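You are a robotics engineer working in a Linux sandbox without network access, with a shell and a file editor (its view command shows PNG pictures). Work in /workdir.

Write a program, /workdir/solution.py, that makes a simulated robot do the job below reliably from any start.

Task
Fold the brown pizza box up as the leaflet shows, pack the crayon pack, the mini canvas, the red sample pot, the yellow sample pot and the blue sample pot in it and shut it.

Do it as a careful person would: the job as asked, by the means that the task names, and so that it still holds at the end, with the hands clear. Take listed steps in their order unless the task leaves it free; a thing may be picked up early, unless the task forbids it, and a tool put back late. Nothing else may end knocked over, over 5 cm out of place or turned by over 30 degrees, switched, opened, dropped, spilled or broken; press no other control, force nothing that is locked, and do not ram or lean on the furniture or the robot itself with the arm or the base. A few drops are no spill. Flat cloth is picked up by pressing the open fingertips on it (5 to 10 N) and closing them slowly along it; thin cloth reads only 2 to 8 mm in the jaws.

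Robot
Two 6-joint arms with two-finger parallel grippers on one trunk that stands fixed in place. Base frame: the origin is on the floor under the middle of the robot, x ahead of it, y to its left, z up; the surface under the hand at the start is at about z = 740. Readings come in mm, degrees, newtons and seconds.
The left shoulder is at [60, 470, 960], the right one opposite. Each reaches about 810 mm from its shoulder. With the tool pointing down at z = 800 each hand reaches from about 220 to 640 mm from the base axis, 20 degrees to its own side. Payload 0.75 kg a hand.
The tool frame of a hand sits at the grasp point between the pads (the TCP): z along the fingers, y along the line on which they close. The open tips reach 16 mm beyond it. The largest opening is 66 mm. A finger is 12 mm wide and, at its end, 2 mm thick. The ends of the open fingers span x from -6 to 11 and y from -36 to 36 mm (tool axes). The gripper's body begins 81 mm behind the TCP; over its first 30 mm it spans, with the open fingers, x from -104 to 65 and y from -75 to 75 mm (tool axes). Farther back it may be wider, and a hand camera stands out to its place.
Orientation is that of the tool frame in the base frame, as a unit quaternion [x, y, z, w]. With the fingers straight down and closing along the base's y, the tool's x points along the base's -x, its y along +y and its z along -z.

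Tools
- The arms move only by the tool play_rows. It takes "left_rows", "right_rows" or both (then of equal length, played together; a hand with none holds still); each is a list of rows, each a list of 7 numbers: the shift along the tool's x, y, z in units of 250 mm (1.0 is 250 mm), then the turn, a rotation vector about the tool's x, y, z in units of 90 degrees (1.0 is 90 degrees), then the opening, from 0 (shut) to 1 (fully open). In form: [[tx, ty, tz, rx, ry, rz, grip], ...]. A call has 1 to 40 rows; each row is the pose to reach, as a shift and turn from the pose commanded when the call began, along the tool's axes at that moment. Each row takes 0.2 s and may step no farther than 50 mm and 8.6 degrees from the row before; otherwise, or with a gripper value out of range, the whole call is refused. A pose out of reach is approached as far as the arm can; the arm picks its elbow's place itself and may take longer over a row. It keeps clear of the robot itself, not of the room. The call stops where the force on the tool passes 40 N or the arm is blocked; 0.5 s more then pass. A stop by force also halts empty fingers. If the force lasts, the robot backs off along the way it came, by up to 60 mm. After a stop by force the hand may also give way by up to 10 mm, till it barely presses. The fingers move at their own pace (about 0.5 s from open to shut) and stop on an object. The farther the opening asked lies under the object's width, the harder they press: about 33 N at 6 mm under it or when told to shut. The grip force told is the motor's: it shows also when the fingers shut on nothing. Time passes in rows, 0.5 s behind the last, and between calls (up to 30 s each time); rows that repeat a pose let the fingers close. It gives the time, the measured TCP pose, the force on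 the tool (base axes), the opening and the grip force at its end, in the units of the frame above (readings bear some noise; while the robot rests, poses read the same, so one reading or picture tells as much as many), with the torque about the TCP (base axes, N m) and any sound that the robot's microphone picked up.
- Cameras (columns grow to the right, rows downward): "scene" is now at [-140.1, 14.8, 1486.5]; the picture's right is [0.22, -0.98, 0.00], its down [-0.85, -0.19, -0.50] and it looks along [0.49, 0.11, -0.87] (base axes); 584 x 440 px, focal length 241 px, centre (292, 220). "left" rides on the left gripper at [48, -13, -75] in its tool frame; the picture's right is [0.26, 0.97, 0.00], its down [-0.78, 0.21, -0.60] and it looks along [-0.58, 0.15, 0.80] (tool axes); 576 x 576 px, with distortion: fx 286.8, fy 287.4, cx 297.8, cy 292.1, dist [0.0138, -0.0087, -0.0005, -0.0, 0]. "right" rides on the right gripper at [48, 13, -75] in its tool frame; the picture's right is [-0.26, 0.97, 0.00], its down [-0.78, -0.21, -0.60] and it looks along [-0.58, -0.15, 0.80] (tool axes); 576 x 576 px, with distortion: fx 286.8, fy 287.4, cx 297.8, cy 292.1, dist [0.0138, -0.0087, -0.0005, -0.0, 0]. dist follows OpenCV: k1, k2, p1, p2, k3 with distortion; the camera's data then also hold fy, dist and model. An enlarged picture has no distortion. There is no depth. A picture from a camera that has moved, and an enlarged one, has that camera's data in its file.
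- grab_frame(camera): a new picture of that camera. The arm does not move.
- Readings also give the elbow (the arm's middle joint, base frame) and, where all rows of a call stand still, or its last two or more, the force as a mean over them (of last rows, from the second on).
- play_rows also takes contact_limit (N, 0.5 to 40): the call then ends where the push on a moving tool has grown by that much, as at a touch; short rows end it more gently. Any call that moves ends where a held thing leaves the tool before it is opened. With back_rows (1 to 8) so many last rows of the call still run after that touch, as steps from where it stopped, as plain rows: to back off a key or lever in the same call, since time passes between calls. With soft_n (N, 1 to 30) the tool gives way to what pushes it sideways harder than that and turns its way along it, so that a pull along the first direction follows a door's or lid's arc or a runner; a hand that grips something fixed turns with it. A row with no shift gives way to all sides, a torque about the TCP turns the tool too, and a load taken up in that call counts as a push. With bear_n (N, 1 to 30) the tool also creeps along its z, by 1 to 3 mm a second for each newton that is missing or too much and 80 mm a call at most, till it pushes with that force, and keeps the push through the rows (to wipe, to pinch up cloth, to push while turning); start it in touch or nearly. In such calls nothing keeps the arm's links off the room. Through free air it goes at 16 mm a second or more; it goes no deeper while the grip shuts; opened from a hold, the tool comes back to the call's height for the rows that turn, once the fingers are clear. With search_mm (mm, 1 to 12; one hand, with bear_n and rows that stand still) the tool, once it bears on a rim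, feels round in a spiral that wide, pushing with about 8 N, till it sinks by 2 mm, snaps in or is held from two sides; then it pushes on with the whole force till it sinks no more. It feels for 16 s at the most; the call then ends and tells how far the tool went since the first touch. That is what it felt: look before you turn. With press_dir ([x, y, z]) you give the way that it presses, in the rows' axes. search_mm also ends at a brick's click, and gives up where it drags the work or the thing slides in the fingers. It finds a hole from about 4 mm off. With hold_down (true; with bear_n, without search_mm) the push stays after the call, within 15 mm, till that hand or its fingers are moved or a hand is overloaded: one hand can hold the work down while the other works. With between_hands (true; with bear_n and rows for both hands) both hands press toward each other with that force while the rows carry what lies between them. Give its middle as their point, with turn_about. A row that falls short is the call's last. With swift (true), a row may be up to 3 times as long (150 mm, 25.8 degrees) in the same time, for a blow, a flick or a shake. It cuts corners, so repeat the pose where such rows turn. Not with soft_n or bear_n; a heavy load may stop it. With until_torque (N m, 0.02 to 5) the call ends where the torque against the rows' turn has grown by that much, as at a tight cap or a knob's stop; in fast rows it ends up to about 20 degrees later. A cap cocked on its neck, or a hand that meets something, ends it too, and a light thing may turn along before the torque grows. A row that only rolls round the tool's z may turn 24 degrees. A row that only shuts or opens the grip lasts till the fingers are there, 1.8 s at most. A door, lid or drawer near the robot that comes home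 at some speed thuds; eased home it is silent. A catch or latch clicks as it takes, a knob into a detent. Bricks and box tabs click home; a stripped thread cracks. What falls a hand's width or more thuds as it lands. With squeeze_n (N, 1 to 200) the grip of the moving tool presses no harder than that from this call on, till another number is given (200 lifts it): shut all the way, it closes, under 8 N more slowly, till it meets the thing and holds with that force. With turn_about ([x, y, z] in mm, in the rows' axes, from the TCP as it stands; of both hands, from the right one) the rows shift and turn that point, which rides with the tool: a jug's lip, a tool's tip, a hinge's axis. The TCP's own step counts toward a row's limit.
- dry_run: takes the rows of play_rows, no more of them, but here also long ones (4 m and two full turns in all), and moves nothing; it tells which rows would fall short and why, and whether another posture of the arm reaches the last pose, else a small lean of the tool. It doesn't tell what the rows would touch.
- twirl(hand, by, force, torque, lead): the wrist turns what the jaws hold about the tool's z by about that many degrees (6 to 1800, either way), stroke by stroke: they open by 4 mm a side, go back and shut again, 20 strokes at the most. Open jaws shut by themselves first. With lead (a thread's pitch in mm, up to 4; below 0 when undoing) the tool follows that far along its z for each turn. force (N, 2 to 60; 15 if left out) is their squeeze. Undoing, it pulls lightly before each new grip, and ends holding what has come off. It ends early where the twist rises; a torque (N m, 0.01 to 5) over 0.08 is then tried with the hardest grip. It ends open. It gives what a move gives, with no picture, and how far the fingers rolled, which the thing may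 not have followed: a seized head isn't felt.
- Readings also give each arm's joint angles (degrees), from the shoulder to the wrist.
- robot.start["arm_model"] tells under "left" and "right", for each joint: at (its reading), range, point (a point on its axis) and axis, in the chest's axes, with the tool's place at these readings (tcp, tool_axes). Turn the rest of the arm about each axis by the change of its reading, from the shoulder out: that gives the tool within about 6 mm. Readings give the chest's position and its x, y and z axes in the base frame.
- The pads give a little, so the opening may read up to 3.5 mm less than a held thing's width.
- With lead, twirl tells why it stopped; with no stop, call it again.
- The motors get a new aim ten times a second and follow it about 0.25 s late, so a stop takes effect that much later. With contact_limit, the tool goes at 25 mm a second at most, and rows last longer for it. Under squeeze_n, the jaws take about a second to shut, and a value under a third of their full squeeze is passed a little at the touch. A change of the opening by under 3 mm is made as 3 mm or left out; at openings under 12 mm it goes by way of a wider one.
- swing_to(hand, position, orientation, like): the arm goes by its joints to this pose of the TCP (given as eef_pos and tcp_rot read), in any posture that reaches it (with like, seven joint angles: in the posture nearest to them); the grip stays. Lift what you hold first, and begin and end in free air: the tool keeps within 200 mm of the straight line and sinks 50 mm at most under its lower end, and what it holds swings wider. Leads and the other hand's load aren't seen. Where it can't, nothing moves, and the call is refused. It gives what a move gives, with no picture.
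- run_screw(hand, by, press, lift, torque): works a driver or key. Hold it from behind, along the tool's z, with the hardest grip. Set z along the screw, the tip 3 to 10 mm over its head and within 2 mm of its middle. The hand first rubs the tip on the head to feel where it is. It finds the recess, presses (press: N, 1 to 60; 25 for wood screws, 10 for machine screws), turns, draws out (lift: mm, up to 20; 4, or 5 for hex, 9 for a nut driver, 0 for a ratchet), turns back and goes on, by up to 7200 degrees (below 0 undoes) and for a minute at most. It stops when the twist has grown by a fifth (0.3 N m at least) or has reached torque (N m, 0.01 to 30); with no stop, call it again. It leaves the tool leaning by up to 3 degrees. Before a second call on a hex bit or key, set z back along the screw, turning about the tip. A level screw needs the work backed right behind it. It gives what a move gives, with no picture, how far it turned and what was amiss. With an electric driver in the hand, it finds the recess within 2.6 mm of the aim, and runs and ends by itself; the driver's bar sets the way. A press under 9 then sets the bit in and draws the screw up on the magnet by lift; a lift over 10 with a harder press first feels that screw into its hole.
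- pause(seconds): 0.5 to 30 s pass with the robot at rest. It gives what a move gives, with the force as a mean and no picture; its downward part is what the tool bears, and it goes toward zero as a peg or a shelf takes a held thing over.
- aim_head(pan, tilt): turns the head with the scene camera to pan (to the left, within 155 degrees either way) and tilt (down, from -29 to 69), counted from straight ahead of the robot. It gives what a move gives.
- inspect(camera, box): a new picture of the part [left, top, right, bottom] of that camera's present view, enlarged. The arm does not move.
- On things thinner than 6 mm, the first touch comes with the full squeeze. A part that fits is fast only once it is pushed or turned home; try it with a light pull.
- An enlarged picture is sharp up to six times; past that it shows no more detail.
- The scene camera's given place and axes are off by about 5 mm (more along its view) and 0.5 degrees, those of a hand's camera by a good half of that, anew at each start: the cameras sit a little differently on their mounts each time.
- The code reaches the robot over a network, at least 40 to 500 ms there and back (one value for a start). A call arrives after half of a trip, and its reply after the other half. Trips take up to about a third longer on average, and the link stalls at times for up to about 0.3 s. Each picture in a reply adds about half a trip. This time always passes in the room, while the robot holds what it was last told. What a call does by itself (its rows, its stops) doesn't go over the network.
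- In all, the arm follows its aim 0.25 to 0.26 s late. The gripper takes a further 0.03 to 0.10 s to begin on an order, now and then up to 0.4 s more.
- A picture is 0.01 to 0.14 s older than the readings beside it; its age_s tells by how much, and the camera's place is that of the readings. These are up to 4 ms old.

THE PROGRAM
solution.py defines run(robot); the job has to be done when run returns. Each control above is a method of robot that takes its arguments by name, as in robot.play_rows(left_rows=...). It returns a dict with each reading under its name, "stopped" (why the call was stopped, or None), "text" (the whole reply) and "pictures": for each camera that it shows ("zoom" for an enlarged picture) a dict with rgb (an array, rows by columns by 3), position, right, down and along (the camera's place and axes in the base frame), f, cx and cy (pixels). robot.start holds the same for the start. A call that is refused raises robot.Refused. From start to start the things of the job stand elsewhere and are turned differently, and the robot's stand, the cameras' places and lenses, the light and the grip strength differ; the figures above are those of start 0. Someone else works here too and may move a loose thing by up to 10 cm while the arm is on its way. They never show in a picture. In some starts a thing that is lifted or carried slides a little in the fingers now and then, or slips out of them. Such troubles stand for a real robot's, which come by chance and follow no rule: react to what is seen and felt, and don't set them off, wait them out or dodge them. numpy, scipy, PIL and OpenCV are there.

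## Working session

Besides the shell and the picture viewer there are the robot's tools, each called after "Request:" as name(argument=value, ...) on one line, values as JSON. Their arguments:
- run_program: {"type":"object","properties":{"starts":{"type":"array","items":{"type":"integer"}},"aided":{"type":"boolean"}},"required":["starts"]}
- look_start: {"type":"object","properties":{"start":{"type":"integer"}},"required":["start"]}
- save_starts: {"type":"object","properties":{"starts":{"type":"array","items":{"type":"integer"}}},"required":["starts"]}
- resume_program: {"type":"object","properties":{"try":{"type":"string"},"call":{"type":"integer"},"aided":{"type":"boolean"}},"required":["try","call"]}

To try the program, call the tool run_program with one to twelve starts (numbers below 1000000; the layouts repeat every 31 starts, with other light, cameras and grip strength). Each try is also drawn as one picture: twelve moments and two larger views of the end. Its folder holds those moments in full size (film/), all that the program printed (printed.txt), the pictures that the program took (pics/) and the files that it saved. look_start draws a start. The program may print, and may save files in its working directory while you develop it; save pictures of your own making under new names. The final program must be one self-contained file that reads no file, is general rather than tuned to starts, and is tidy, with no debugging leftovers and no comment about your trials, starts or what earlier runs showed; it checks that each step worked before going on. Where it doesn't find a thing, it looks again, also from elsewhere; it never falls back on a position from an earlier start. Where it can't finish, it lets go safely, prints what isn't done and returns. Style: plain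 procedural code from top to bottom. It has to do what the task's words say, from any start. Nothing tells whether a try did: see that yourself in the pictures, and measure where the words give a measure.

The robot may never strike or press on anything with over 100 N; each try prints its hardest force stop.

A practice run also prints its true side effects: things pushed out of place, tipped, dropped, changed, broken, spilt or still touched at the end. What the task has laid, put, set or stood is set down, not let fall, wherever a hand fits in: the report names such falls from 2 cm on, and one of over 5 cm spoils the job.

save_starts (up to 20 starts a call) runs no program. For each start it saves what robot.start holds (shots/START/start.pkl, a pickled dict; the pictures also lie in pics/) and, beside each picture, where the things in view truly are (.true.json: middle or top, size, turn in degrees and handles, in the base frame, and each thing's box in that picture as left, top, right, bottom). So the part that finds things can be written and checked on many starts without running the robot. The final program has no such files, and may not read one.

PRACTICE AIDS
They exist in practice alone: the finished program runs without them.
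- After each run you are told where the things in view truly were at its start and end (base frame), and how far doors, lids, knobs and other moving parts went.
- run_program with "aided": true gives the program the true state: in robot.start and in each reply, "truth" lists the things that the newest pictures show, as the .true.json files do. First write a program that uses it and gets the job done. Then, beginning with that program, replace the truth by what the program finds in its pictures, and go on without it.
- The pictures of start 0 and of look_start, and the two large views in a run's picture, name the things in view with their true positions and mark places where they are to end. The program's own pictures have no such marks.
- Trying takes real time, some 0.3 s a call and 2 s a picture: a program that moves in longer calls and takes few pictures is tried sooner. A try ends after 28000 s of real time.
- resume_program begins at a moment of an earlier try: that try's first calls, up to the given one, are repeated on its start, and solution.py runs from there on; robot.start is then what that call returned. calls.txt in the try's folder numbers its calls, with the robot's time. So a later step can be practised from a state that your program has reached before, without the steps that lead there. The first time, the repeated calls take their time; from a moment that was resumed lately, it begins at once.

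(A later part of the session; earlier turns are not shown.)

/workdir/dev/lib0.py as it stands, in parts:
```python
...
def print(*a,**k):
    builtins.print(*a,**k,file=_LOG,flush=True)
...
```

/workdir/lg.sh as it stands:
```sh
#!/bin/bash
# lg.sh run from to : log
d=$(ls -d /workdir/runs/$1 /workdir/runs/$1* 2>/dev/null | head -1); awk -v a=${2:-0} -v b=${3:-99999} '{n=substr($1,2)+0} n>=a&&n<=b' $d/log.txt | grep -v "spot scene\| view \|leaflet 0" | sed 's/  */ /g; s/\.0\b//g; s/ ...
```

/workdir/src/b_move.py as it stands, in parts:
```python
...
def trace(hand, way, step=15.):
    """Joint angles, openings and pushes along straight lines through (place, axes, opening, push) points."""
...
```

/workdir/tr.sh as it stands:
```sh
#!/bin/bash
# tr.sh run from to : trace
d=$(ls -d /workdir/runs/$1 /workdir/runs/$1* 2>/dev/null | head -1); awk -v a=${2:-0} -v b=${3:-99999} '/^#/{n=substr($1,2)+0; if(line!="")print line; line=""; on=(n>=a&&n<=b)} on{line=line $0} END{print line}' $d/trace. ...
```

```bash
cd /workdir; python3 sum.py 087 2>&1 | tail -1; python3 sum.py 086 2>&1 | tail -1; python3 sum.py 085 2>&1 | tail -1; ./lg.sh 087_start51 385 468 | grep -v "spot\|travel" | cut -c1-220; ./tr.sh 087_start51 390 402 | cut -c1-200
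```

```text
far side 12.0: 16 16 15 25 15 16 16 16 16 16 17 17; far wing 11.5: 26 27 26 27 1 25 26 28 26 7 25; far wing 13.5: 0; far wing 15.5: 0; far wing 17.5: 4; flap 11.5: 27 29 13 27 26 26 27 31 32 32; front 8.5: 2; front 10.5: 16; front 11.0: 7 0 5 14 13 14 18 0 17 14 0 16; front 13.0: 16 19 13; near side 12.5: 13 14 10 13 14 22 22 25 13 20 14 4; near side 14.5: 30; near wing 10.5: 0 4 28 29; near wing 12.5: 8 27; near wing 13.0: 25 8 0 1 6 23 8 10 21 2; near wing 15.0: 22
far side 12.0: 16 16 17 15 27 17 15 0 16 17; far side 14.0: 0; far wing 11.5: 26 27 27 27 17 13; flap 11.5: 26 27 31 31 12 32; front 8.5: 15 18; front 11.0: 18 15 15 15 17 0 7 18; near side 10.0: 5; near side 12.0: 26; near side 12.5: 27 24 19 29 25 26 23 0 2 4; near side 14.5: 0 27 29; near side 16.5: 0; near wing 10.0: 1; near wing 12.0: 26; near wing 12.5: 27; near wing 13.0: 25 1 10 24 23 0; near wing 15.0: 2 2; near wing 17.0: 2
far side 11.5: 14 15 15 26 16 14 17 15; far wing 11.5: 26 26 28 26 26 28 26 32; flap 11.5: 12 12 28 11 28 32 32 28; front 9.5: 15; front 11.5: 8 13 15 14 0 16 15 15; front 13.5: 0; front 15.5: 0; near side 11.5: 11 8 26 24 13 24 12 27; near wing 11.5: 6 5 25 11 24 27 24 24; near wing 13.5: 26 28
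#385 938s see [404.4 66.8 -1.5] 0.97 [2.4 -0.2 0.5]
#388 944s see [397.5 11.1 -1.9] 0.97 [2.5 -0.9 0.1]
#390 948s see [390.6 -36.5 -2.2] 0.97 [2.6 -0.5 -0.2]
#392 951s see [390.4 -36.9 -2.2] 0.98 [2.4 -0.9 -0.2]
#392 951s dragged (right left) [404.4 66.8 -1.5] [390 -50 -4] [390.4 -36.9 -2.2]
#393 951s plan far wing [390.4 -36.9 -2.2] least 1
#393 951s STEP far wing
#398 967s see [390.3 -36.9 -2.2] 0.98 [2.3 -0.9 -0.2]
#399 971s pin r err [-0.3 2.5 3.2] tipz 2.3 F [3.4 5.7 23.8] g 0
#400 971s see [390.7 -36.2 -2.3] 0.98 [2.7 -0.2 -0.3]
#404 982s feel 11.5 [-5.2 4.1] [-2 4.3] [-1.5 5.3]
#408 987s see [390.2 -36.5 -2.2] 0.98 [2.2 -0.5 -0.2] {far wing=(1.38 0.8)}
#409 987s plan far wing [390.2 -36.5 -2.2] least 1
#409 987s STEP far wing
#410 987s see [390.3 -36.5 -2.2] 0.98 [2.3 -0.5 -0.2]
#413 998s feel 13.5 [-5.9 5.5] [6.4 5]
#417 1004s see [390.2 -36.6 -2.2] 0.98 [2.2 -0.6 -0.2] {far wing=(0 0.2)}
#418 1004s plan far wing [390.2 -36.6 -2.2] least 1
#418 1004s STEP far wing
#419 1004s see [390.2 -36.6 -2.2] 0.98 [2.2 -0.6 -0.2]
#422 1015s feel 15.5 [-5.8 5.1] [7 4.9]
#426 1020s see [390.1 -37 -2.2] 0.98 [3.1 -1 -0.2] {far wing=(4.1 0.2)}
#436 1042s see [390.2 -36.7 -2.2] 0.97 [3.2 -0.7 -0.2] {far wing=(2.6 0.2)}
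#437 1042s plan far wing [390.2 -36.7 -2.2] (far wing [370 -40 -4] 12) least 12
#444 1068s see [389.6 -37.1 -2.2] 0.98 [2.6 -0.1 -0.2]
#447 1075s see [372.7 -39.8 -3.1] 0.97 [2.7 -0.8 -0.1]
#449 1078s see [372.2 -40.1 -3.2] 0.98 [3.2 -0.1 -0.2]
#449 1078s dragged (right left) [389.6 -37.1 -2.2] [370 -40 -4] [372.2 -40.1 -3.2]
#450 1078s plan far wing [372.2 -40.1 -3.2] (far wing [370 -40 -4] 12) least 12
#450 1078s STEP far wing
#455 1093s see [372.2 -40.1 -3.2] 0.99 [3.2 -0.1 -0.2]
#456 1098s pin r err [-0.7 2 3.3] tipz 2.3 F [2.7 3.2 28.5] g 0
#457 1098s see [372.4 -39.7 -3.2] 0.99 [2.4 -0.7 -0.2]
#464 1113s feel 17.5 [-4.8 3.1] [-1.1 4.6] [0.1 7.6] [0.8 8.6] [2 9.7] [3.2 13.2]
#468 1118s see [370.8 -39.2 -2.7] 0.96 [2.8 -0.2 0.3] {far wing=(0 4.4)}
#468 1118s GAVE UP the lid's far wing does not stand
#391 drag r tip [-3.8 -40.8 72.5] err [-0.2 -1 -1] F [1.9 1.8 -1] g 0 l tip [3.7 83.8 85.3] err [2 -2.3 11.4] F [-2.5 1.8 -1.6] g 0
#394 lift_off l tip [1 91.3 107.9] err [-2.8 7.1 -26.1] F [3.7 -2.8 -14.2] g 0
#395 travel l tip [-124.6 591.1 237.3] err [-1.2 -1.5 3.3] F [-0.9 0.3 -1.1] g 65.7
#396 lift_off r tip [-3.3 -35.4 134] err [-1.3 0.4 -0.4] F [1 1.4 -0.8] g 0
#397 travel r tip [-8.1 164.7 72.7] err [-0.9 0.8 2.7] F [1.9 6.3 0.2] g 0
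#399 pin r tip [-7.6 166.6 2.3] err [-0.4 2.6 3.3] F [3.2 5.8 23.8] g 0
#401 travel l tip [105.6 204.7 87.8] err [2.5 -2.3 14.3] F [1.2 0.4 0.4] g 65.7 pin 23
#402 lift_by_edge l tip [104 206.2 7.5] err [0.8 -0.9 5] F [-4.1 0.6 -0.9] g 65.7 pin 24
```

```bash
cd /workdir; for s in 087_start49 087_start50 087_start52 087_start68 087_start90 087_start43 087_start65 087_start38 087_start77 087_start87; do echo == $s; sed -n '/STEP near wing/,/plan flap/p' runs/$s/log.txt | grep "feel\|near wing=\|pin r\|dragged" | cut -c1-170; done
```

```text
== 087_start49
#360 902s   pin r err [-0.5 1.5 1.4] tipz 0.46 F [2.0 3.5 26.3] g 0.0
#367 916s feel 13 [-4.6 1.0] [-0.1 1.1] [1.9 1.1] [3.6 1.2] [5.2 1.2]
#371 922s   see [391.4 -41.0 -1.8] share 0.97  [-0.6 -4.0 -0.8] {near wing=(0.0 0.4)}
#377 936s feel 10.5 [-6.8 1.4] [-0.4 2.1] [0.1 1.6]
#381 941s   see [390.7 -41.2 -2.0] share 0.97  [-0.3 -3.2 -0.0] {near wing=(0.0 0.4)}
#390 960s feel 12.5 [-6.1 0.8] [-0.1 1.7] [0.9 1.5] [1.6 1.5] [2.3 1.4] [3.0 1.2]
#394 965s   see [388.5 -41.5 -3.5] share 0.93  [-0.5 -3.5 -0.5] {near wing=(4.7 8.5)}
#404 990s   see [388.0 -42.0 -3.7] share 0.99  [-1.0 -4.0 -0.7] {near wing=(96.7 96.1)}
== 087_start50
#364 889s   pin r err [0.2 1.9 3.0] tipz 2.0 F [2.5 4.2 25.3] g 0.0
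#371 902s feel 13 [-5.9 1.3] [-0.0 1.9] [2.2 2.0] [4.0 2.1] [5.6 1.8]
#375 908s   see [377.5 -49.4 -10.6] share 0.96  [-1.5 -2.4 0.4] {front=(96.4 89.5) near wing=(0.0 0.8)}
#381 922s feel 10.5 [-5.5 0.9] [-0.8 1.7] [-0.4 1.8]
#385 927s   see [376.7 -50.0 -10.9] share 0.93  [-2.3 -2.0 0.1] {front=(96.7 89.5) near wing=(3.9 4.1)}
#393 944s feel 12.5 [-5.8 1.2] [-0.2 1.7] [0.6 1.5] [1.4 1.2] [1.8 1.0]
#397 950s   see [375.6 -50.5 -11.9] share 0.89  [-2.4 -2.5 0.1] {front=(96.8 89.5) near wing=(25.4 26.6)}
#405 970s   see [375.2 -50.7 -11.9] share 0.97  [-1.8 -2.7 0.1] {front=(96.9 89.5) near wing=(95.2 94.4)}
== 087_start52
#471 1086s   pin r err [0.4 0.5 1.8] tipz 0.86 F [0.3 2.4 26.7] g 0.0
#478 1098s feel 13 [-5.6 -0.1] [-0.8 -0.0] [1.0 0.1] [3.4 0.2] [5.0 0.1]
#482 1103s   see [365.1 -40.4 -5.8] share 0.95  [-1.9 0.6 0.2] {near wing=(3.3 6.3)}
#488 1114s feel 10.5 [-6.6 0.0] [-0.8 -0.1] [-0.4 -0.2]
#492 1119s   see [364.7 -40.9 -5.9] share 0.97  [-1.3 0.1 0.1] {near wing=(26.8 28.0)}
#502 1140s   see [364.5 -41.3 -6.0] share 1.0  [-1.5 -0.3 -0.0] {near wing=(97.4 97.2)}
== 087_start68
#405 920s   pin r err [0.6 0.2 1.5] tipz 0.57 F [2.1 3.4 26.9] g 0.0
#413 934s feel 13 [-6.0 0.4] [-0.7 0.2] [1.1 0.2] [2.1 0.1] [3.8 0.0] [4.6 0.2]
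#417 940s   see [371.5 -47.1 -6.5] share 0.94  [1.5 -5.1 -0.5] {near wing=(3.4 8.5)}
#423 951s feel 10.5 [-6.5 0.4] [-0.0 0.3] [0.3 0.2]
#427 956s   see [371.1 -47.5 -6.7] share 0.95  [1.1 -5.5 -0.7] {near wing=(26.6 29.4)}
#437 977s   see [370.8 -47.2 -6.7] share 0.99  [1.8 -5.2 -0.7] {near wing=(97.5 97.7)}
== 087_start90
#505 1131s   pin r err [1.8 0.2 2.7] tipz 1.77 F [0.4 -1.6 27.0] g 0.0
#510 1140s feel 13 [-6.4 -3.3] [-2.9 -2.5] [-2.7 -2.6]
#514 1145s   see [311.1 -9.9 -15.5] share 0.85  [3.1 0.1 0.5] {near wing=(0.0 1.6)}
#520 1156s feel 15 [-7.0 -1.9] [-2.7 -1.1] [-2.6 -1.1]
#524 1161s   see [311.2 -10.4 -16.2] share 0.75  [3.2 0.6 -0.2] {near wing=(26.7 21.9)}
#533 1180s   see [310.7 -10.9 -16.4] share 0.94  [2.7 0.1 -0.4] {near wing=(94.3 95.7)}
== 087_start43
#387 874s   pin r err [0.3 1.4 2.0] tipz 1.08 F [4.9 9.2 26.6] g 0.0
#394 886s feel 13 [-5.6 1.2] [-0.3 1.0] [1.9 1.3] [4.3 1.4] [5.5 0.8]
#398 892s   see [390.0 -46.8 -4.9] share 0.94  [0.0 -5.8 -0.9] {inner=(94.3 88.8) near wing=(5.2 8.5)}
#408 914s   see [389.6 -47.6 -5.0] share 1.0  [-0.4 -6.6 -1.0] {inner=(94.0 88.8) near wing=(99.0 97.8)}
== 087_start65
#361 820s   pin r err [1.1 0.8 3.9] tipz 3.0 F [2.0 3.8 27.2] g 0.0
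#368 832s feel 13 [-4.9 0.8] [-0.8 0.2] [0.1 0.9] [1.1 0.9] [1.5 1.1]
#372 837s   see [366.8 -35.8 -5.0] share 0.96  [-3.2 4.2 0.0] {near wing=(18.8 22.6)}
#382 859s   see [366.5 -36.0 -5.0] share 0.99  [-3.5 4.0 -0.0] {near wing=(96.6 97.0)}
== 087_start38
#444 1095s   pin r err [0.6 1.5 3.3] tipz 2.4 F [1.0 0.9 27.0] g 0.0
#452 1109s feel 13 [-5.4 0.5] [-0.8 0.4] [1.4 0.4] [2.5 0.2] [4.0 0.4] [5.2 0.4]
#456 1114s   see [380.7 -41.2 -6.5] share 0.92  [3.7 -1.2 -0.5] {near wing=(27.4 25.3)}
#464 1134s   see [380.3 -41.6 -6.6] share 0.99  [3.3 -1.6 -0.6] {near wing=(96.3 95.6)}
== 087_start77
#392 850s   pin r err [1.4 -0.1 2.1] tipz 1.14 F [1.2 2.0 25.5] g 0.0
#399 861s feel 13 [-4.7 1.1] [0.1 1.0] [1.0 1.1] [2.5 1.0] [3.0 1.0]
#403 866s   see [389.2 -46.0 -0.6] share 0.97  [7.2 4.0 0.4] {near wing=(5.4 9.9)}
#412 886s   see [388.7 -46.0 -0.7] share 1.0  [7.7 4.0 0.3] {near wing=(97.0 96.8)}
== 087_start87
#369 837s   pin r err [1.3 2.0 2.9] tipz 1.97 F [4.1 4.8 23.1] g 0.0
#375 848s feel 13 [-4.3 0.5] [1.9 1.0] [3.3 0.8] [5.1 0.9]
#379 854s   see [391.7 -55.6 -8.8] share 0.98  [-4.3 4.4 0.2] {near wing=(17.4 21.1)}
#389 876s   see [391.2 -56.1 -8.8] share 0.99  [-3.8 4.9 0.2] {near wing=(95.7 96.0)}
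```

```bash
cd /workdir; for s in runs/08[567]_*; do echo -n "${s:5} "; sed -n '/STEP front/,/plan roll/p' $s/log.txt | grep -A1 "feel" | grep -v '^--' | sed 's/^#[0-9]* [0-9]*s *//; s/see \[[^]]*\] share [0-9.]* *\[[^]]*\]//' | tr '\n' ' ' | cut -c1-330; echo; done
```

```text
085_start31 feel 11.5 [-5.5 1.1] [-1.8 1.1] [-1.3 1.1]  {front=(6.3 8.5)} 

085_start33 feel 11.5 [-5.5 1.5] [-0.7 1.5] [0.3 1.6] [1.0 1.7] [2.2 1.4] [4.0 1.5]  {front=(11.4 13.2)} 

085_start36 feel 11.5 [-5.9 0.2] [-2.4 0.4] [-1.1 0.6] [0.9 0.3] [2.3 0.7] [3.7 0.4]  {front=(14.5 15.0)} 

085_start39 feel 11.5 [-4.6 1.5] [-1.6 1.6] [0.4 1.4] [2.0 1.7] [4.2 1.6] [6.2 1.5]  {front=(11.6 14.2)} 

085_start40 feel 11.5 [-5.1 0.4] [-2.2 0.3] [-1.7 0.4]  {front=(0.0 0.4)} feel 13.5 [-4.7 0.3] [-2.1 0.3] [-0.6 0.1] [-0.5 0.1]  {front=(0.0 0.0)} feel 15.5 [-5.2 0.3] [-0.6 0.5] [5.8 0.3] [11.8 0.2] [16.9 0.5] [25.7 0.4]  {front=(26.6 0.0)} feel 9.5 [-6.2 0.6] [-2.6 0.5] [-2.4 0.5]  {front=(14.5 15.3)} 

085_start42 feel 11.5 [-6.1 1.2] [-1.8 1.4] [0.8 1.7] [2.6 1.5] [3.7 1.4] [4.9 1.6]  {front=(14.8 15.8)} 

085_start53 feel 11.5 [-4.8 1.0] [0.4 1.0] [1.2 1.1] [2.1 1.1] [3.5 1.3] [4.3 1.2]  {front=(13.4 15.0)} 

085_start57 feel 11.5 [-5.5 0.7] [-1.1 0.8] [1.4 0.8] [3.9 0.9] [5.2 1.1] [6.8 1.2]  {front=(11.7 14.7)} 

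086_start65 feel 11 [-4.9 1.7] [-1.5 1.8] [-0.7 1.8] [0.2 1.8] [1.5 1.9] [3.2 2.0]  {front=(26.6 17.9)} 

086_start68 
086_start72 feel 11 [-5.5 1.4] [-1.7 1.2] [0.0 1.3] [1.1 1.3] [3.3 1.7] [5.5 1.7]  {front=(13.4 15.0)} 

086_start76 feel 11 [-5.4 1.5] [-2.2 1.4] [-1.0 1.7] [0.6 1.3] [1.8 1.6] [3.9 1.6]  {front=(14.9 15.2)} 

086_start77 feel 11 [-5.8 0.3] [-1.3 0.1] [1.7 0.2] [3.5 0.3] [4.8 0.1] [5.9 0.3]  {front=(14.7 15.2)} 

086_start78 feel 11 [-4.5 2.5] [-2.7 2.6] [-0.1 2.5] [1.3 2.6] [2.6 2.5] [3.4 3.0]  {front=(17.6 17.3)} 

086_start79 feel 11 [-6.6 0.5] [-0.3 0.6] [1.8 0.5] [4.3 0.4] [6.4 0.6]  {front=(0.56 0.3)} feel 8.5 [-5.3 0.7] [-1.4 0.6] [-0.7 0.8] [-0.5 0.7]  {front=(14.6 15.0)} 

086_start87 
086_start90 feel 11 [-3.7 0.7] [-0.2 0.7] [-0.0 0.6]  {front=(3.1 6.6)} feel 8.5 [-4.2 0.7] [-0.2 0.6] [0.2 0.6]  {front=(16.3 18.1)} 

086_start91 feel 11 [-5.4 0.9] [-2.1 1.0] [-1.0 0.9] [-0.3 1.1] [0.3 1.0] [1.3 1.1]  {front=(17.0 17.6)} 

087_start38 feel 11 [-4.9 1.4] [-2.2 1.4] [-0.7 1.6] [0.9 1.6] [2.0 1.4] [2.8 1.4]  {front=(6.5 7.2)} 

087_start43 feel 11 [-5.5 1.0] [-1.5 1.0] [-0.9 0.8] [-0.3 1.0]  {front=(0.0 0.1)} feel 13 [-4.9 0.9] [-1.1 1.0] [0.7 0.9] [1.2 1.1]  {front=(15.0 16.4)} 

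087_start49 feel 11 [-5.9 0.5] [-1.6 0.7] [-0.6 0.7] [0.1 0.5] [1.2 0.5] [1.5 0.3]  {front=(4.5 4.9)} feel 13 [-5.6 0.3] [-1.3 0.4] [-0.7 0.3] [-0.2 0.2]  {front=(24.9 19.0)} 

087_start50 feel 11 [-5.4 1.4] [-0.6 1.5] [0.0 1.5] [0.8 1.5] [2.1 1.2] [2.5 1.2]  {front=(12.7 14.4)} 

087_start51 feel 11 [-5.9 1.4] [-0.9 1.4] [-0.1 1.4] [0.8 1.3] [1.6 1.4] [2.1 1.4]  {front=(11.9 12.9)} 

087_start52 feel 11 [-4.2 0.6] [-2.3 0.5] [-1.2 0.7] [0.3 0.7] [2.2 0.5] [2.5 0.7]  {front=(11.4 13.7)} 

087_start65 feel 11 [-4.4 2.1] [-0.9 1.8] [0.4 1.9] [1.2 1.9] [1.9 1.7] [2.1 1.7]  {front=(16.9 17.7)} 

087_start68 feel 11 [-6.4 0.5] [-2.3 0.5] [-1.5 0.4] [-1.3 0.4]  {front=(0.0 0.0)} feel 13 [-5.5 0.4] [-1.8 0.5] [-1.1 0.5] [0.8 0.5] [1.0 0.4]  {front=(11.6 12.6)} 

087_start77 feel 11 [-4.3 0.4] [-1.1 0.3] [0.3 0.3] [2.0 0.1] [2.9 0.2] [3.5 0.2]  {front=(16.9 17.2)} 

087_start87 feel 11 [-6.1 1.4] [-0.2 1.3] [0.8 1.6] [1.9 1.4] [3.8 1.4] [4.0 1.4]  {front=(10.7 13.8)} 

087_start90 feel 11 [-3.3 0.5] [0.3 0.6] [2.4 0.8] [3.0 0.8]  {front=(0.0 0.2)} feel 8.5 [-4.0 0.6] [-0.6 0.7] [-0.5 0.8]  {front=(0.0 2.3)} feel 10.5 [-3.6 0.3] [-0.6 0.6] [-0.5 0.6]  {front=(13.7 15.6)} 

087_start91 feel 11 [-6.3 0.8] [-1.7 0.7] [1.1 0.9] [3.8 0.7] [5.0 0.7] [5.9 0.7]  {front=(13.8 15.9)} 
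```

```bash
cd /workdir; python3 - <<'E'
import glob,re,numpy as np
E=[]
for f in sorted(glob.glob('runs/08[567]_*/trace.txt')):
    L=open(f).read().split('\n')
    for a,b in zip(L,L[1:]):
        if ' travel ' in a+' ' and a.split()[1]=='play':
            m=re.search(r'err \[([^\]]*)\]',b)
            if m:
                e=np.array(m.group(1).split(),float); E.append((np.linalg.norm(e),f[5:16],a.split()[0],b.split()[0]))
x=np.array([e[0] for e in E]); print(len(x),np.percentile(x,[50,90,99,99.5]))
print([ (round(e[0]),)+e[1:] for e in E if e[0]>6 and e[1][4:] not in('start38','start51','start52','start91')])
E
```

```text
2880 [ 2.05426386  4.24110762 29.66775735 39.59779256]
[(7, '085_start31', '#461', 'r'), (7, '085_start31', '#527', 'r'), (8, '085_start33', '#19', 'l'), (9, '085_start39', '#21', 'l'), (8, '085_start40', '#78', 'l'), (8, '085_start40', '#340', 'l'), (8, '085_start42', '#28', 'r'), (7, '085_start53', '#378', 'r'), (6, '085_start57', '#25', 'r'), (8, '085_start57', '#46', 'r'), (6, '086_start68', '#38', 'r'), (8, '086_start68', '#49', 'r'), (7, '086_start68', '#193', 'r'), (6, '086_start72', '#21', 'l'), (6, '086_start72', '#49', 'l'), (7, '086_start72', '#430', 'l'), (7, '086_start77', '#517', 'r'), (7, '086_start79', '#11', 'l'), (6, '086_start79', '#237', 'l'), (7, '086_start87', '#19', 'l'), (7, '087_start43', '#26', 'r'), (6, '087_start43', '#47', 'r'), (8, '087_start43', '#194', 'r'), (9, '087_start43', '#532', 'r'), (6, '087_start49', '#101', 'r'), (12, '087_start49', '#317', 'r'), (7, '087_start50', '#30', 'r'), (8, '087_start50', '#115', 'l'), (6, '087_start65', '#322', 'l'), (11, '087_start68', '#38', 'r'), (8, '087_start68', '#77', 'r'), (9, '087_start68', '#132', 'r'), (8, '087_start68', '#363', 'r'), (7, '087_start68', '#543', 'r'),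 (7, '087_start77', '#74', 'r'), (7, '087_start87', '#19', 'l'), (8, '087_start87', '#175', 'l'), (6, '087_start87', '#259', 'l'), (7, '087_start90', '#26', 'r'), (7, '087_start90', '#45', 'r'), (7, '087_start90', '#157', 'r')]
```

```bash
cd /workdir && wc -l src/*.py && cat build.sh && cat src/a_base.py src/b_move.py
```

```text
   158 src/a_base.py
   153 src/b_move.py
   408 src/c_see.py
   108 src/d_things.py
    57 src/dbg.py
   140 src/e_clear.py
   164 src/f_look.py
   392 src/g_fold.py
   312 src/h_carry.py
   262 src/i_plan.py
    97 src/j_main.py
  2251 total
#!/bin/bash
# build.sh [main] : development build with logging
cd /workdir; ./mk.sh src/a_base.py src/b_move.py src/c_see.py src/d_things.py src/e_clear.py src/f_look.py src/g_fold.py src/h_carry.py src/i_plan.py src/j_main.py src/dbg.py "$@"
"""Fold the pizza box up as its leaflet shows, pack the five things in it and shut it.

Lengths are in mm, angles in degrees, forces in N. In the box's frame u runs across the box, away from the
robot, v runs from the front wall to the lid, and z counts from the table.
"""
import collections
import functools
import itertools
import re

import cv2
import numpy as np
from numpy.linalg import norm
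from scipy.spatial import ConvexHull, cKDTree
from scipy.spatial.transform import Rotation

HANDS = ('left', 'right')
SIDE = {'left': -1, 'right': 1}
TABLE = 740.0
U, V, UP = np.eye(3)
DOWN = np.diag([-1., 1., -1.])
S = {}


class Hitch(Exception):
    """A try at a step went wrong; the step may be tried again."""


class GiveUp(Exception):
    """The job cannot be finished."""


# ---------------------------------------------------------------- geometry

def vec(*a):
    return np.array(a, float)


def sin(a):
    return np.sin(np.radians(a))


def cos(a):
    return np.cos(np.radians(a))


def unit(v):
    v = np.asarray(v, float)
    return v / norm(v)


def turn(rotvec):
    """Rotation matrix of a rotation vector given in degrees."""
    return cv2.Rodrigues(np.radians(np.asarray(rotvec, float)))[0]


def turn_of(R):
    return np.degrees(Rotation.from_matrix(R).as_rotvec())


def rx(a):
    c, s = cos(a), sin(a)
    return np.array([[1, 0, 0], [0, c, -s], [0, s, c]])


def ry(a):
    c, s = cos(a), sin(a)
    return np.array([[c, 0, s], [0, 1, 0], [-s, 0, c]])


def rz(a):
    c, s = cos(a), sin(a)
    return np.array([[c, -s, 0], [s, c, 0], [0, 0, 1]])


def heading(v):
    return np.degrees(np.arctan2(v[1], v[0]))


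def wrap(a):
    return (a + 180) % 360 - 180


def frame(z, y):
    """Tool axes with the fingers along z, closing as nearly as possible along y."""
    z = unit(z)
    x = unit(np.cross(y, z))
    return np.c_[x, np.cross(z, x), z]


# ---------------------------------------------------------------- arm model

LIMITS = np.array([[-175, 175], [-104, 70], [2, 178], [-175, 175], [-105, 126], [-175, 175]], float)
FLANGE = np.array([[0, 0, 1], [0, 1, 0], [-1, 0, 0.]])
STIFFNESS = vec(2.6, 3.5, 5.5, 1.3, 2.4, 1.0)
UPPER_ARM, FOREARM, HAND = vec(60, 0, 300), 300., 200.


def shoulder(hand):
    return vec(60, -470 * SIDE[hand], 960)


def chain(hand, q):
    """A point and the axis of each joint, and the TCP's place and axes."""
    s, sh = SIDE[hand], shoulder(hand)
    R1 = rz(s * q[0])
    R2 = R1 @ ry(q[1])
    R3 = R2 @ ry(q[2] - 90)
    R4 = R3 @ rx(s * q[3])
    R5 = R4 @ ry(q[4])
    R6 = R5 @ rx(s * q[5])
    elbow = sh + R2 @ UPPER_ARM
    wrist = elbow + R3[:, 0] * FOREARM
    axes = np.array([s * UP, R1[:, 1], R1[:, 1], s * R3[:, 0], R4[:, 1], s * R5[:, 0]])
    return np.array([sh, sh, elbow, wrist, wrist, wrist]), axes, wrist + HAND * R6[:, 0], R6 @ FLANGE


def forward(hand, q):
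    return chain(hand, q)[2:]


def inverse(hand, p, R, flip=False):
    """Joint angles (elbow up) for a TCP pose, or None beyond the arm's length."""
    s = SIDE[hand]
    d = p - HAND * R[:, 2] - shoulder(hand)
    r, a = np.hypot(d[0], d[1]), norm(UPPER_ARM)
    far = np.hypot(r, d[2])
    c = (a * a + far * far - FOREARM ** 2) / (2 * a * far)
    if abs(c) > 1:
        return None
    rise = np.arctan2(d[2], r) + np.arccos(c)
    q1 = np.degrees(np.arctan2(UPPER_ARM[2], UPPER_ARM[0]) - rise)
    pitch = -np.degrees(np.arctan2(d[2] - a * np.sin(rise), r - a * np.cos(rise)))
    M = (rz(heading(d)) @ ry(pitch)).T @ R @ FLANGE.T
    f = -1 if flip else 1
    return vec(s * heading(d), q1, pitch - q1 + 90,
               s * np.degrees(np.arctan2(f * M[1, 0], -f * M[2, 0])),
               f * np.degrees(np.arccos(np.clip(M[0, 0], -1, 1))),
               s * np.degrees(np.arctan2(f * M[0, 1], f * M[0, 2])))


def joint_room(q):
    return -99. if q is None else min((q - LIMITS[:, 0]).min(), (LIMITS[:, 1] - q).min())


def reach_left(hand, p, R, push=0.):
    """How much farther the wrist could be from the shoulder at this pose, while the hand presses down with a push."""
    wrist = p - HAND * R[:, 2] - shoulder(hand)
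    return (norm(UPPER_ARM) + FOREARM) * cos(max(11.4, 10.5 + 0.16 * push - wrist[2] / 10)) - norm(wrist)


def friction_band(hand, q):
    """Middle and half width of the lead that the command needs over each joint to move it."""
    points, axes, p, R = chain(hand, q)
    lever = -np.cross(p - 120 * R[:, 2] - points, UP)
    lever = (lever * axes).sum(1) / 300
    middle = vec(0, -0.13 - 0.90 * lever[1], -0.2 * lever[2], -2.4 * lever[3], -0.07 - 1.2 * lever[4], 0)
    return middle, vec(0.18, 0.62 + 0.34 * abs(lever[1]), 0.42, 0.2, 0.27, 0.2)


# ---------------------------------------------------------------- motion

def call(name, **args):
    reply = getattr(S['robot'], name)(**args)
    if 'left_eef_pos' in reply:
        S['now'] = reply
    S['heard'] += str(reply.get('heard') or '')
    hook(name, reply)
    return reply


def read_pose(hand):
    now = S['now']
    return np.array(now[hand + '_eef_pos'], float), Rotation.from_quat(now[hand + '_tcp_rot']).as_matrix()


def read_joints(hand):
    told = np.delete(np.array(S['now'][hand + '_joint angles'], float), 2)
    finer = inverse(hand, *read_pose(hand), told[4] < 0)
    return finer if finer is not None and abs(finer - told).max() < 0.5 else told


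def joints(hand):
    """The joint angles as they are believed truly to be."""
    return read_joints(hand) + S['offset'][hand]


def pose(hand):
    return forward(hand, joints(hand))


def aim(hand):
    return forward(hand, S['aim'][hand])


def opening(hand):
    return S['now'][hand + '_grip_width']


def begin(robot):
    S.update(robot=robot, now=robot.start, heard='', things={}, leaflet=None, load=None, pinned={}, firm={}, stowed=set(),
             pushes=collections.Counter(),
             random=np.random.default_rng(0),
             offset={h: np.zeros(6) for h in HANDS}, mount={c: np.zeros(6) for c in HANDS + ('scene',)})
    S.update(aim={h: joints(h) for h in HANDS}, lean={h: np.zeros(6) for h in HANDS},
             push={h: np.zeros(3) for h in HANDS}, command={h: read_pose(h) for h in HANDS},
             grip={h: min(66., opening(h)) for h in HANDS})


def command_for(hand, q, lean, push):
    """The pose to command so that the joints stand at q while the fingertips exert the push."""
    middle, half = friction_band(hand, q)
    points, axes, p, R = chain(hand, q)
    torque = (np.cross(p + 16 * R[:, 2] - points, push) * axes).sum(1) / 1000
    return forward(hand, q - S['offset'][hand] + middle + half * lean + torque / STIFFNESS)


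def trace(hand, way, step=15.):
    """Joint angles, openings and pushes along straight lines through (place, axes, opening, push) points."""
    q, grip, push = S['aim'][hand], S['grip'][hand], S['push'][hand]
    p0, R0 = forward(hand, q)
    track = []
    for point in way:
        p, R, g, f = [old if new is None else new
                      for old, new in zip((p0, R0, grip, np.zeros(3)), tuple(point) + (None,) * 3)]
        swing = turn_of(R0.T @ R)
        n = max(1, int(np.ceil(max(norm(p - p0) / step, norm(swing) / min(5.5, step / 2.5), norm(f - push) / 6) - 1e-6)))
        for t in np.arange(1, n + 1) / n:
            new = inverse(hand, p0 + t * (p - p0), R0 @ turn(t * swing), q[4] < 0)
            if joint_room(new) < 0 or abs(new - q).max() > 40:
                raise Hitch('the %s arm cannot follow its way' % hand)
            q = new
            track.append((q, grip + t * (g - grip), push + t * (f - push)))
        p0, R0, grip, push = p, R, g, f
    return track


def commands(hand, track, length, rest):
    """Poses to command along a joint track: each joint is led by its friction, and the fingers, being quicker, follow a row later."""
    q, lean, (p, R) = S['aim'][hand], S['lean'][hand], S['command'][hand]
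    track = track + [track[-1]] * (length - len(track) + (2 if rest else 0))
    grips = [S['grip'][hand]] + [grip for _, grip, _ in track]
    result = []
    for i, ((new, _, push), grip) in enumerate(zip(track, grips)):
        lean = np.clip(lean + (new - q) / 0.12, -1, 1) * (i < length + 1)
        q = new
        place, axes = command_for(hand, q, lean, push)
        swing = turn_of(R.T @ axes)
        share = 1 / max(1, norm(place - p) / 49, norm(swing) / 8.4)
        p, R = p + share * (place - p), R @ turn(share * swing)
        result.append((p, R, grip, q, lean, push))
    return result


def rows_to(hand, poses):
    p0, R0 = S['command'][hand]
    return [np.r_[R0.T @ (p - p0) / 250, turn_of(R0.T @ R) / 90, np.clip(g / 66, 0, 1)].tolist() for p, R, g, *_ in poses]


def settle(hand):
    """Command the hand's aim as an absolute pose."""
    q = S['aim'][hand]
    place, axes = command_for(hand, q, S['lean'][hand], S['push'][hand])
    try:
        call('swing_to', hand=hand, position=place.tolist(), orientation=Rotation.from_matrix(axes).as_quat().tolist(),
             like=np.insert(q - S['offset'][hand], 2, 0).tolist())
        S['command'][hand] = place, axes
    except S['robot'].Refused as refusal:
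        log('  REFUSED', str(refusal)[:200])
        stay(hand)
        S['command'][hand] = read_pose(hand)


def stay(hand):
    S['aim'][hand], S['lean'][hand], S['push'][hand] = joints(hand), np.zeros(6), np.zeros(3)


def play(tracks, rest=True, **options):
    """Play joint tracks, one for each hand named."""
    length = max(len(t) for t in tracks.values())
    todo = {h: commands(h, t, length, rest) for h, t in tracks.items()}
    while any(todo.values()):
        count = min(40, *map(len, todo.values()))
        try:
            reply = call('play_rows', **{h + '_rows': rows_to(h, todo[h][:count]) for h in todo}, **options)
        except S['robot'].Refused as refusal:
            for h in todo:
                settle(h)
            raise Hitch(str(refusal))
        why = reply['stopped'] or ('out of reach' if 'out of reach' in reply['text'] else '')
        row = re.search(r'row (\d+)', why)
        done = min(count, max(1, int(row.group(1)))) if row else count
        for h in todo:
            p, R, S['grip'][h], S['aim'][h], S['lean'][h], S['push'][h] = todo[h][done - 1]
            S['command'][h] = p, R
            todo[h] = todo[h][done:]
        if why:
            pins = [h for h in S['pinned'] if h not in todo and h + ' hand): the force' in why]
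            for h in pins:
                S['push'][h] = 0.75 * S['push'][h]
            harmless = pins or 'held thing' in why and S['load'] is None
            for h in HANDS:
                if h in todo and not harmless:
                    stay(h)
                settle(h)
            if not harmless:
                raise Hitch(why)


def move(hand, *way, step=15., **options):
    play({hand: trace(hand, way, step)}, **options)
```

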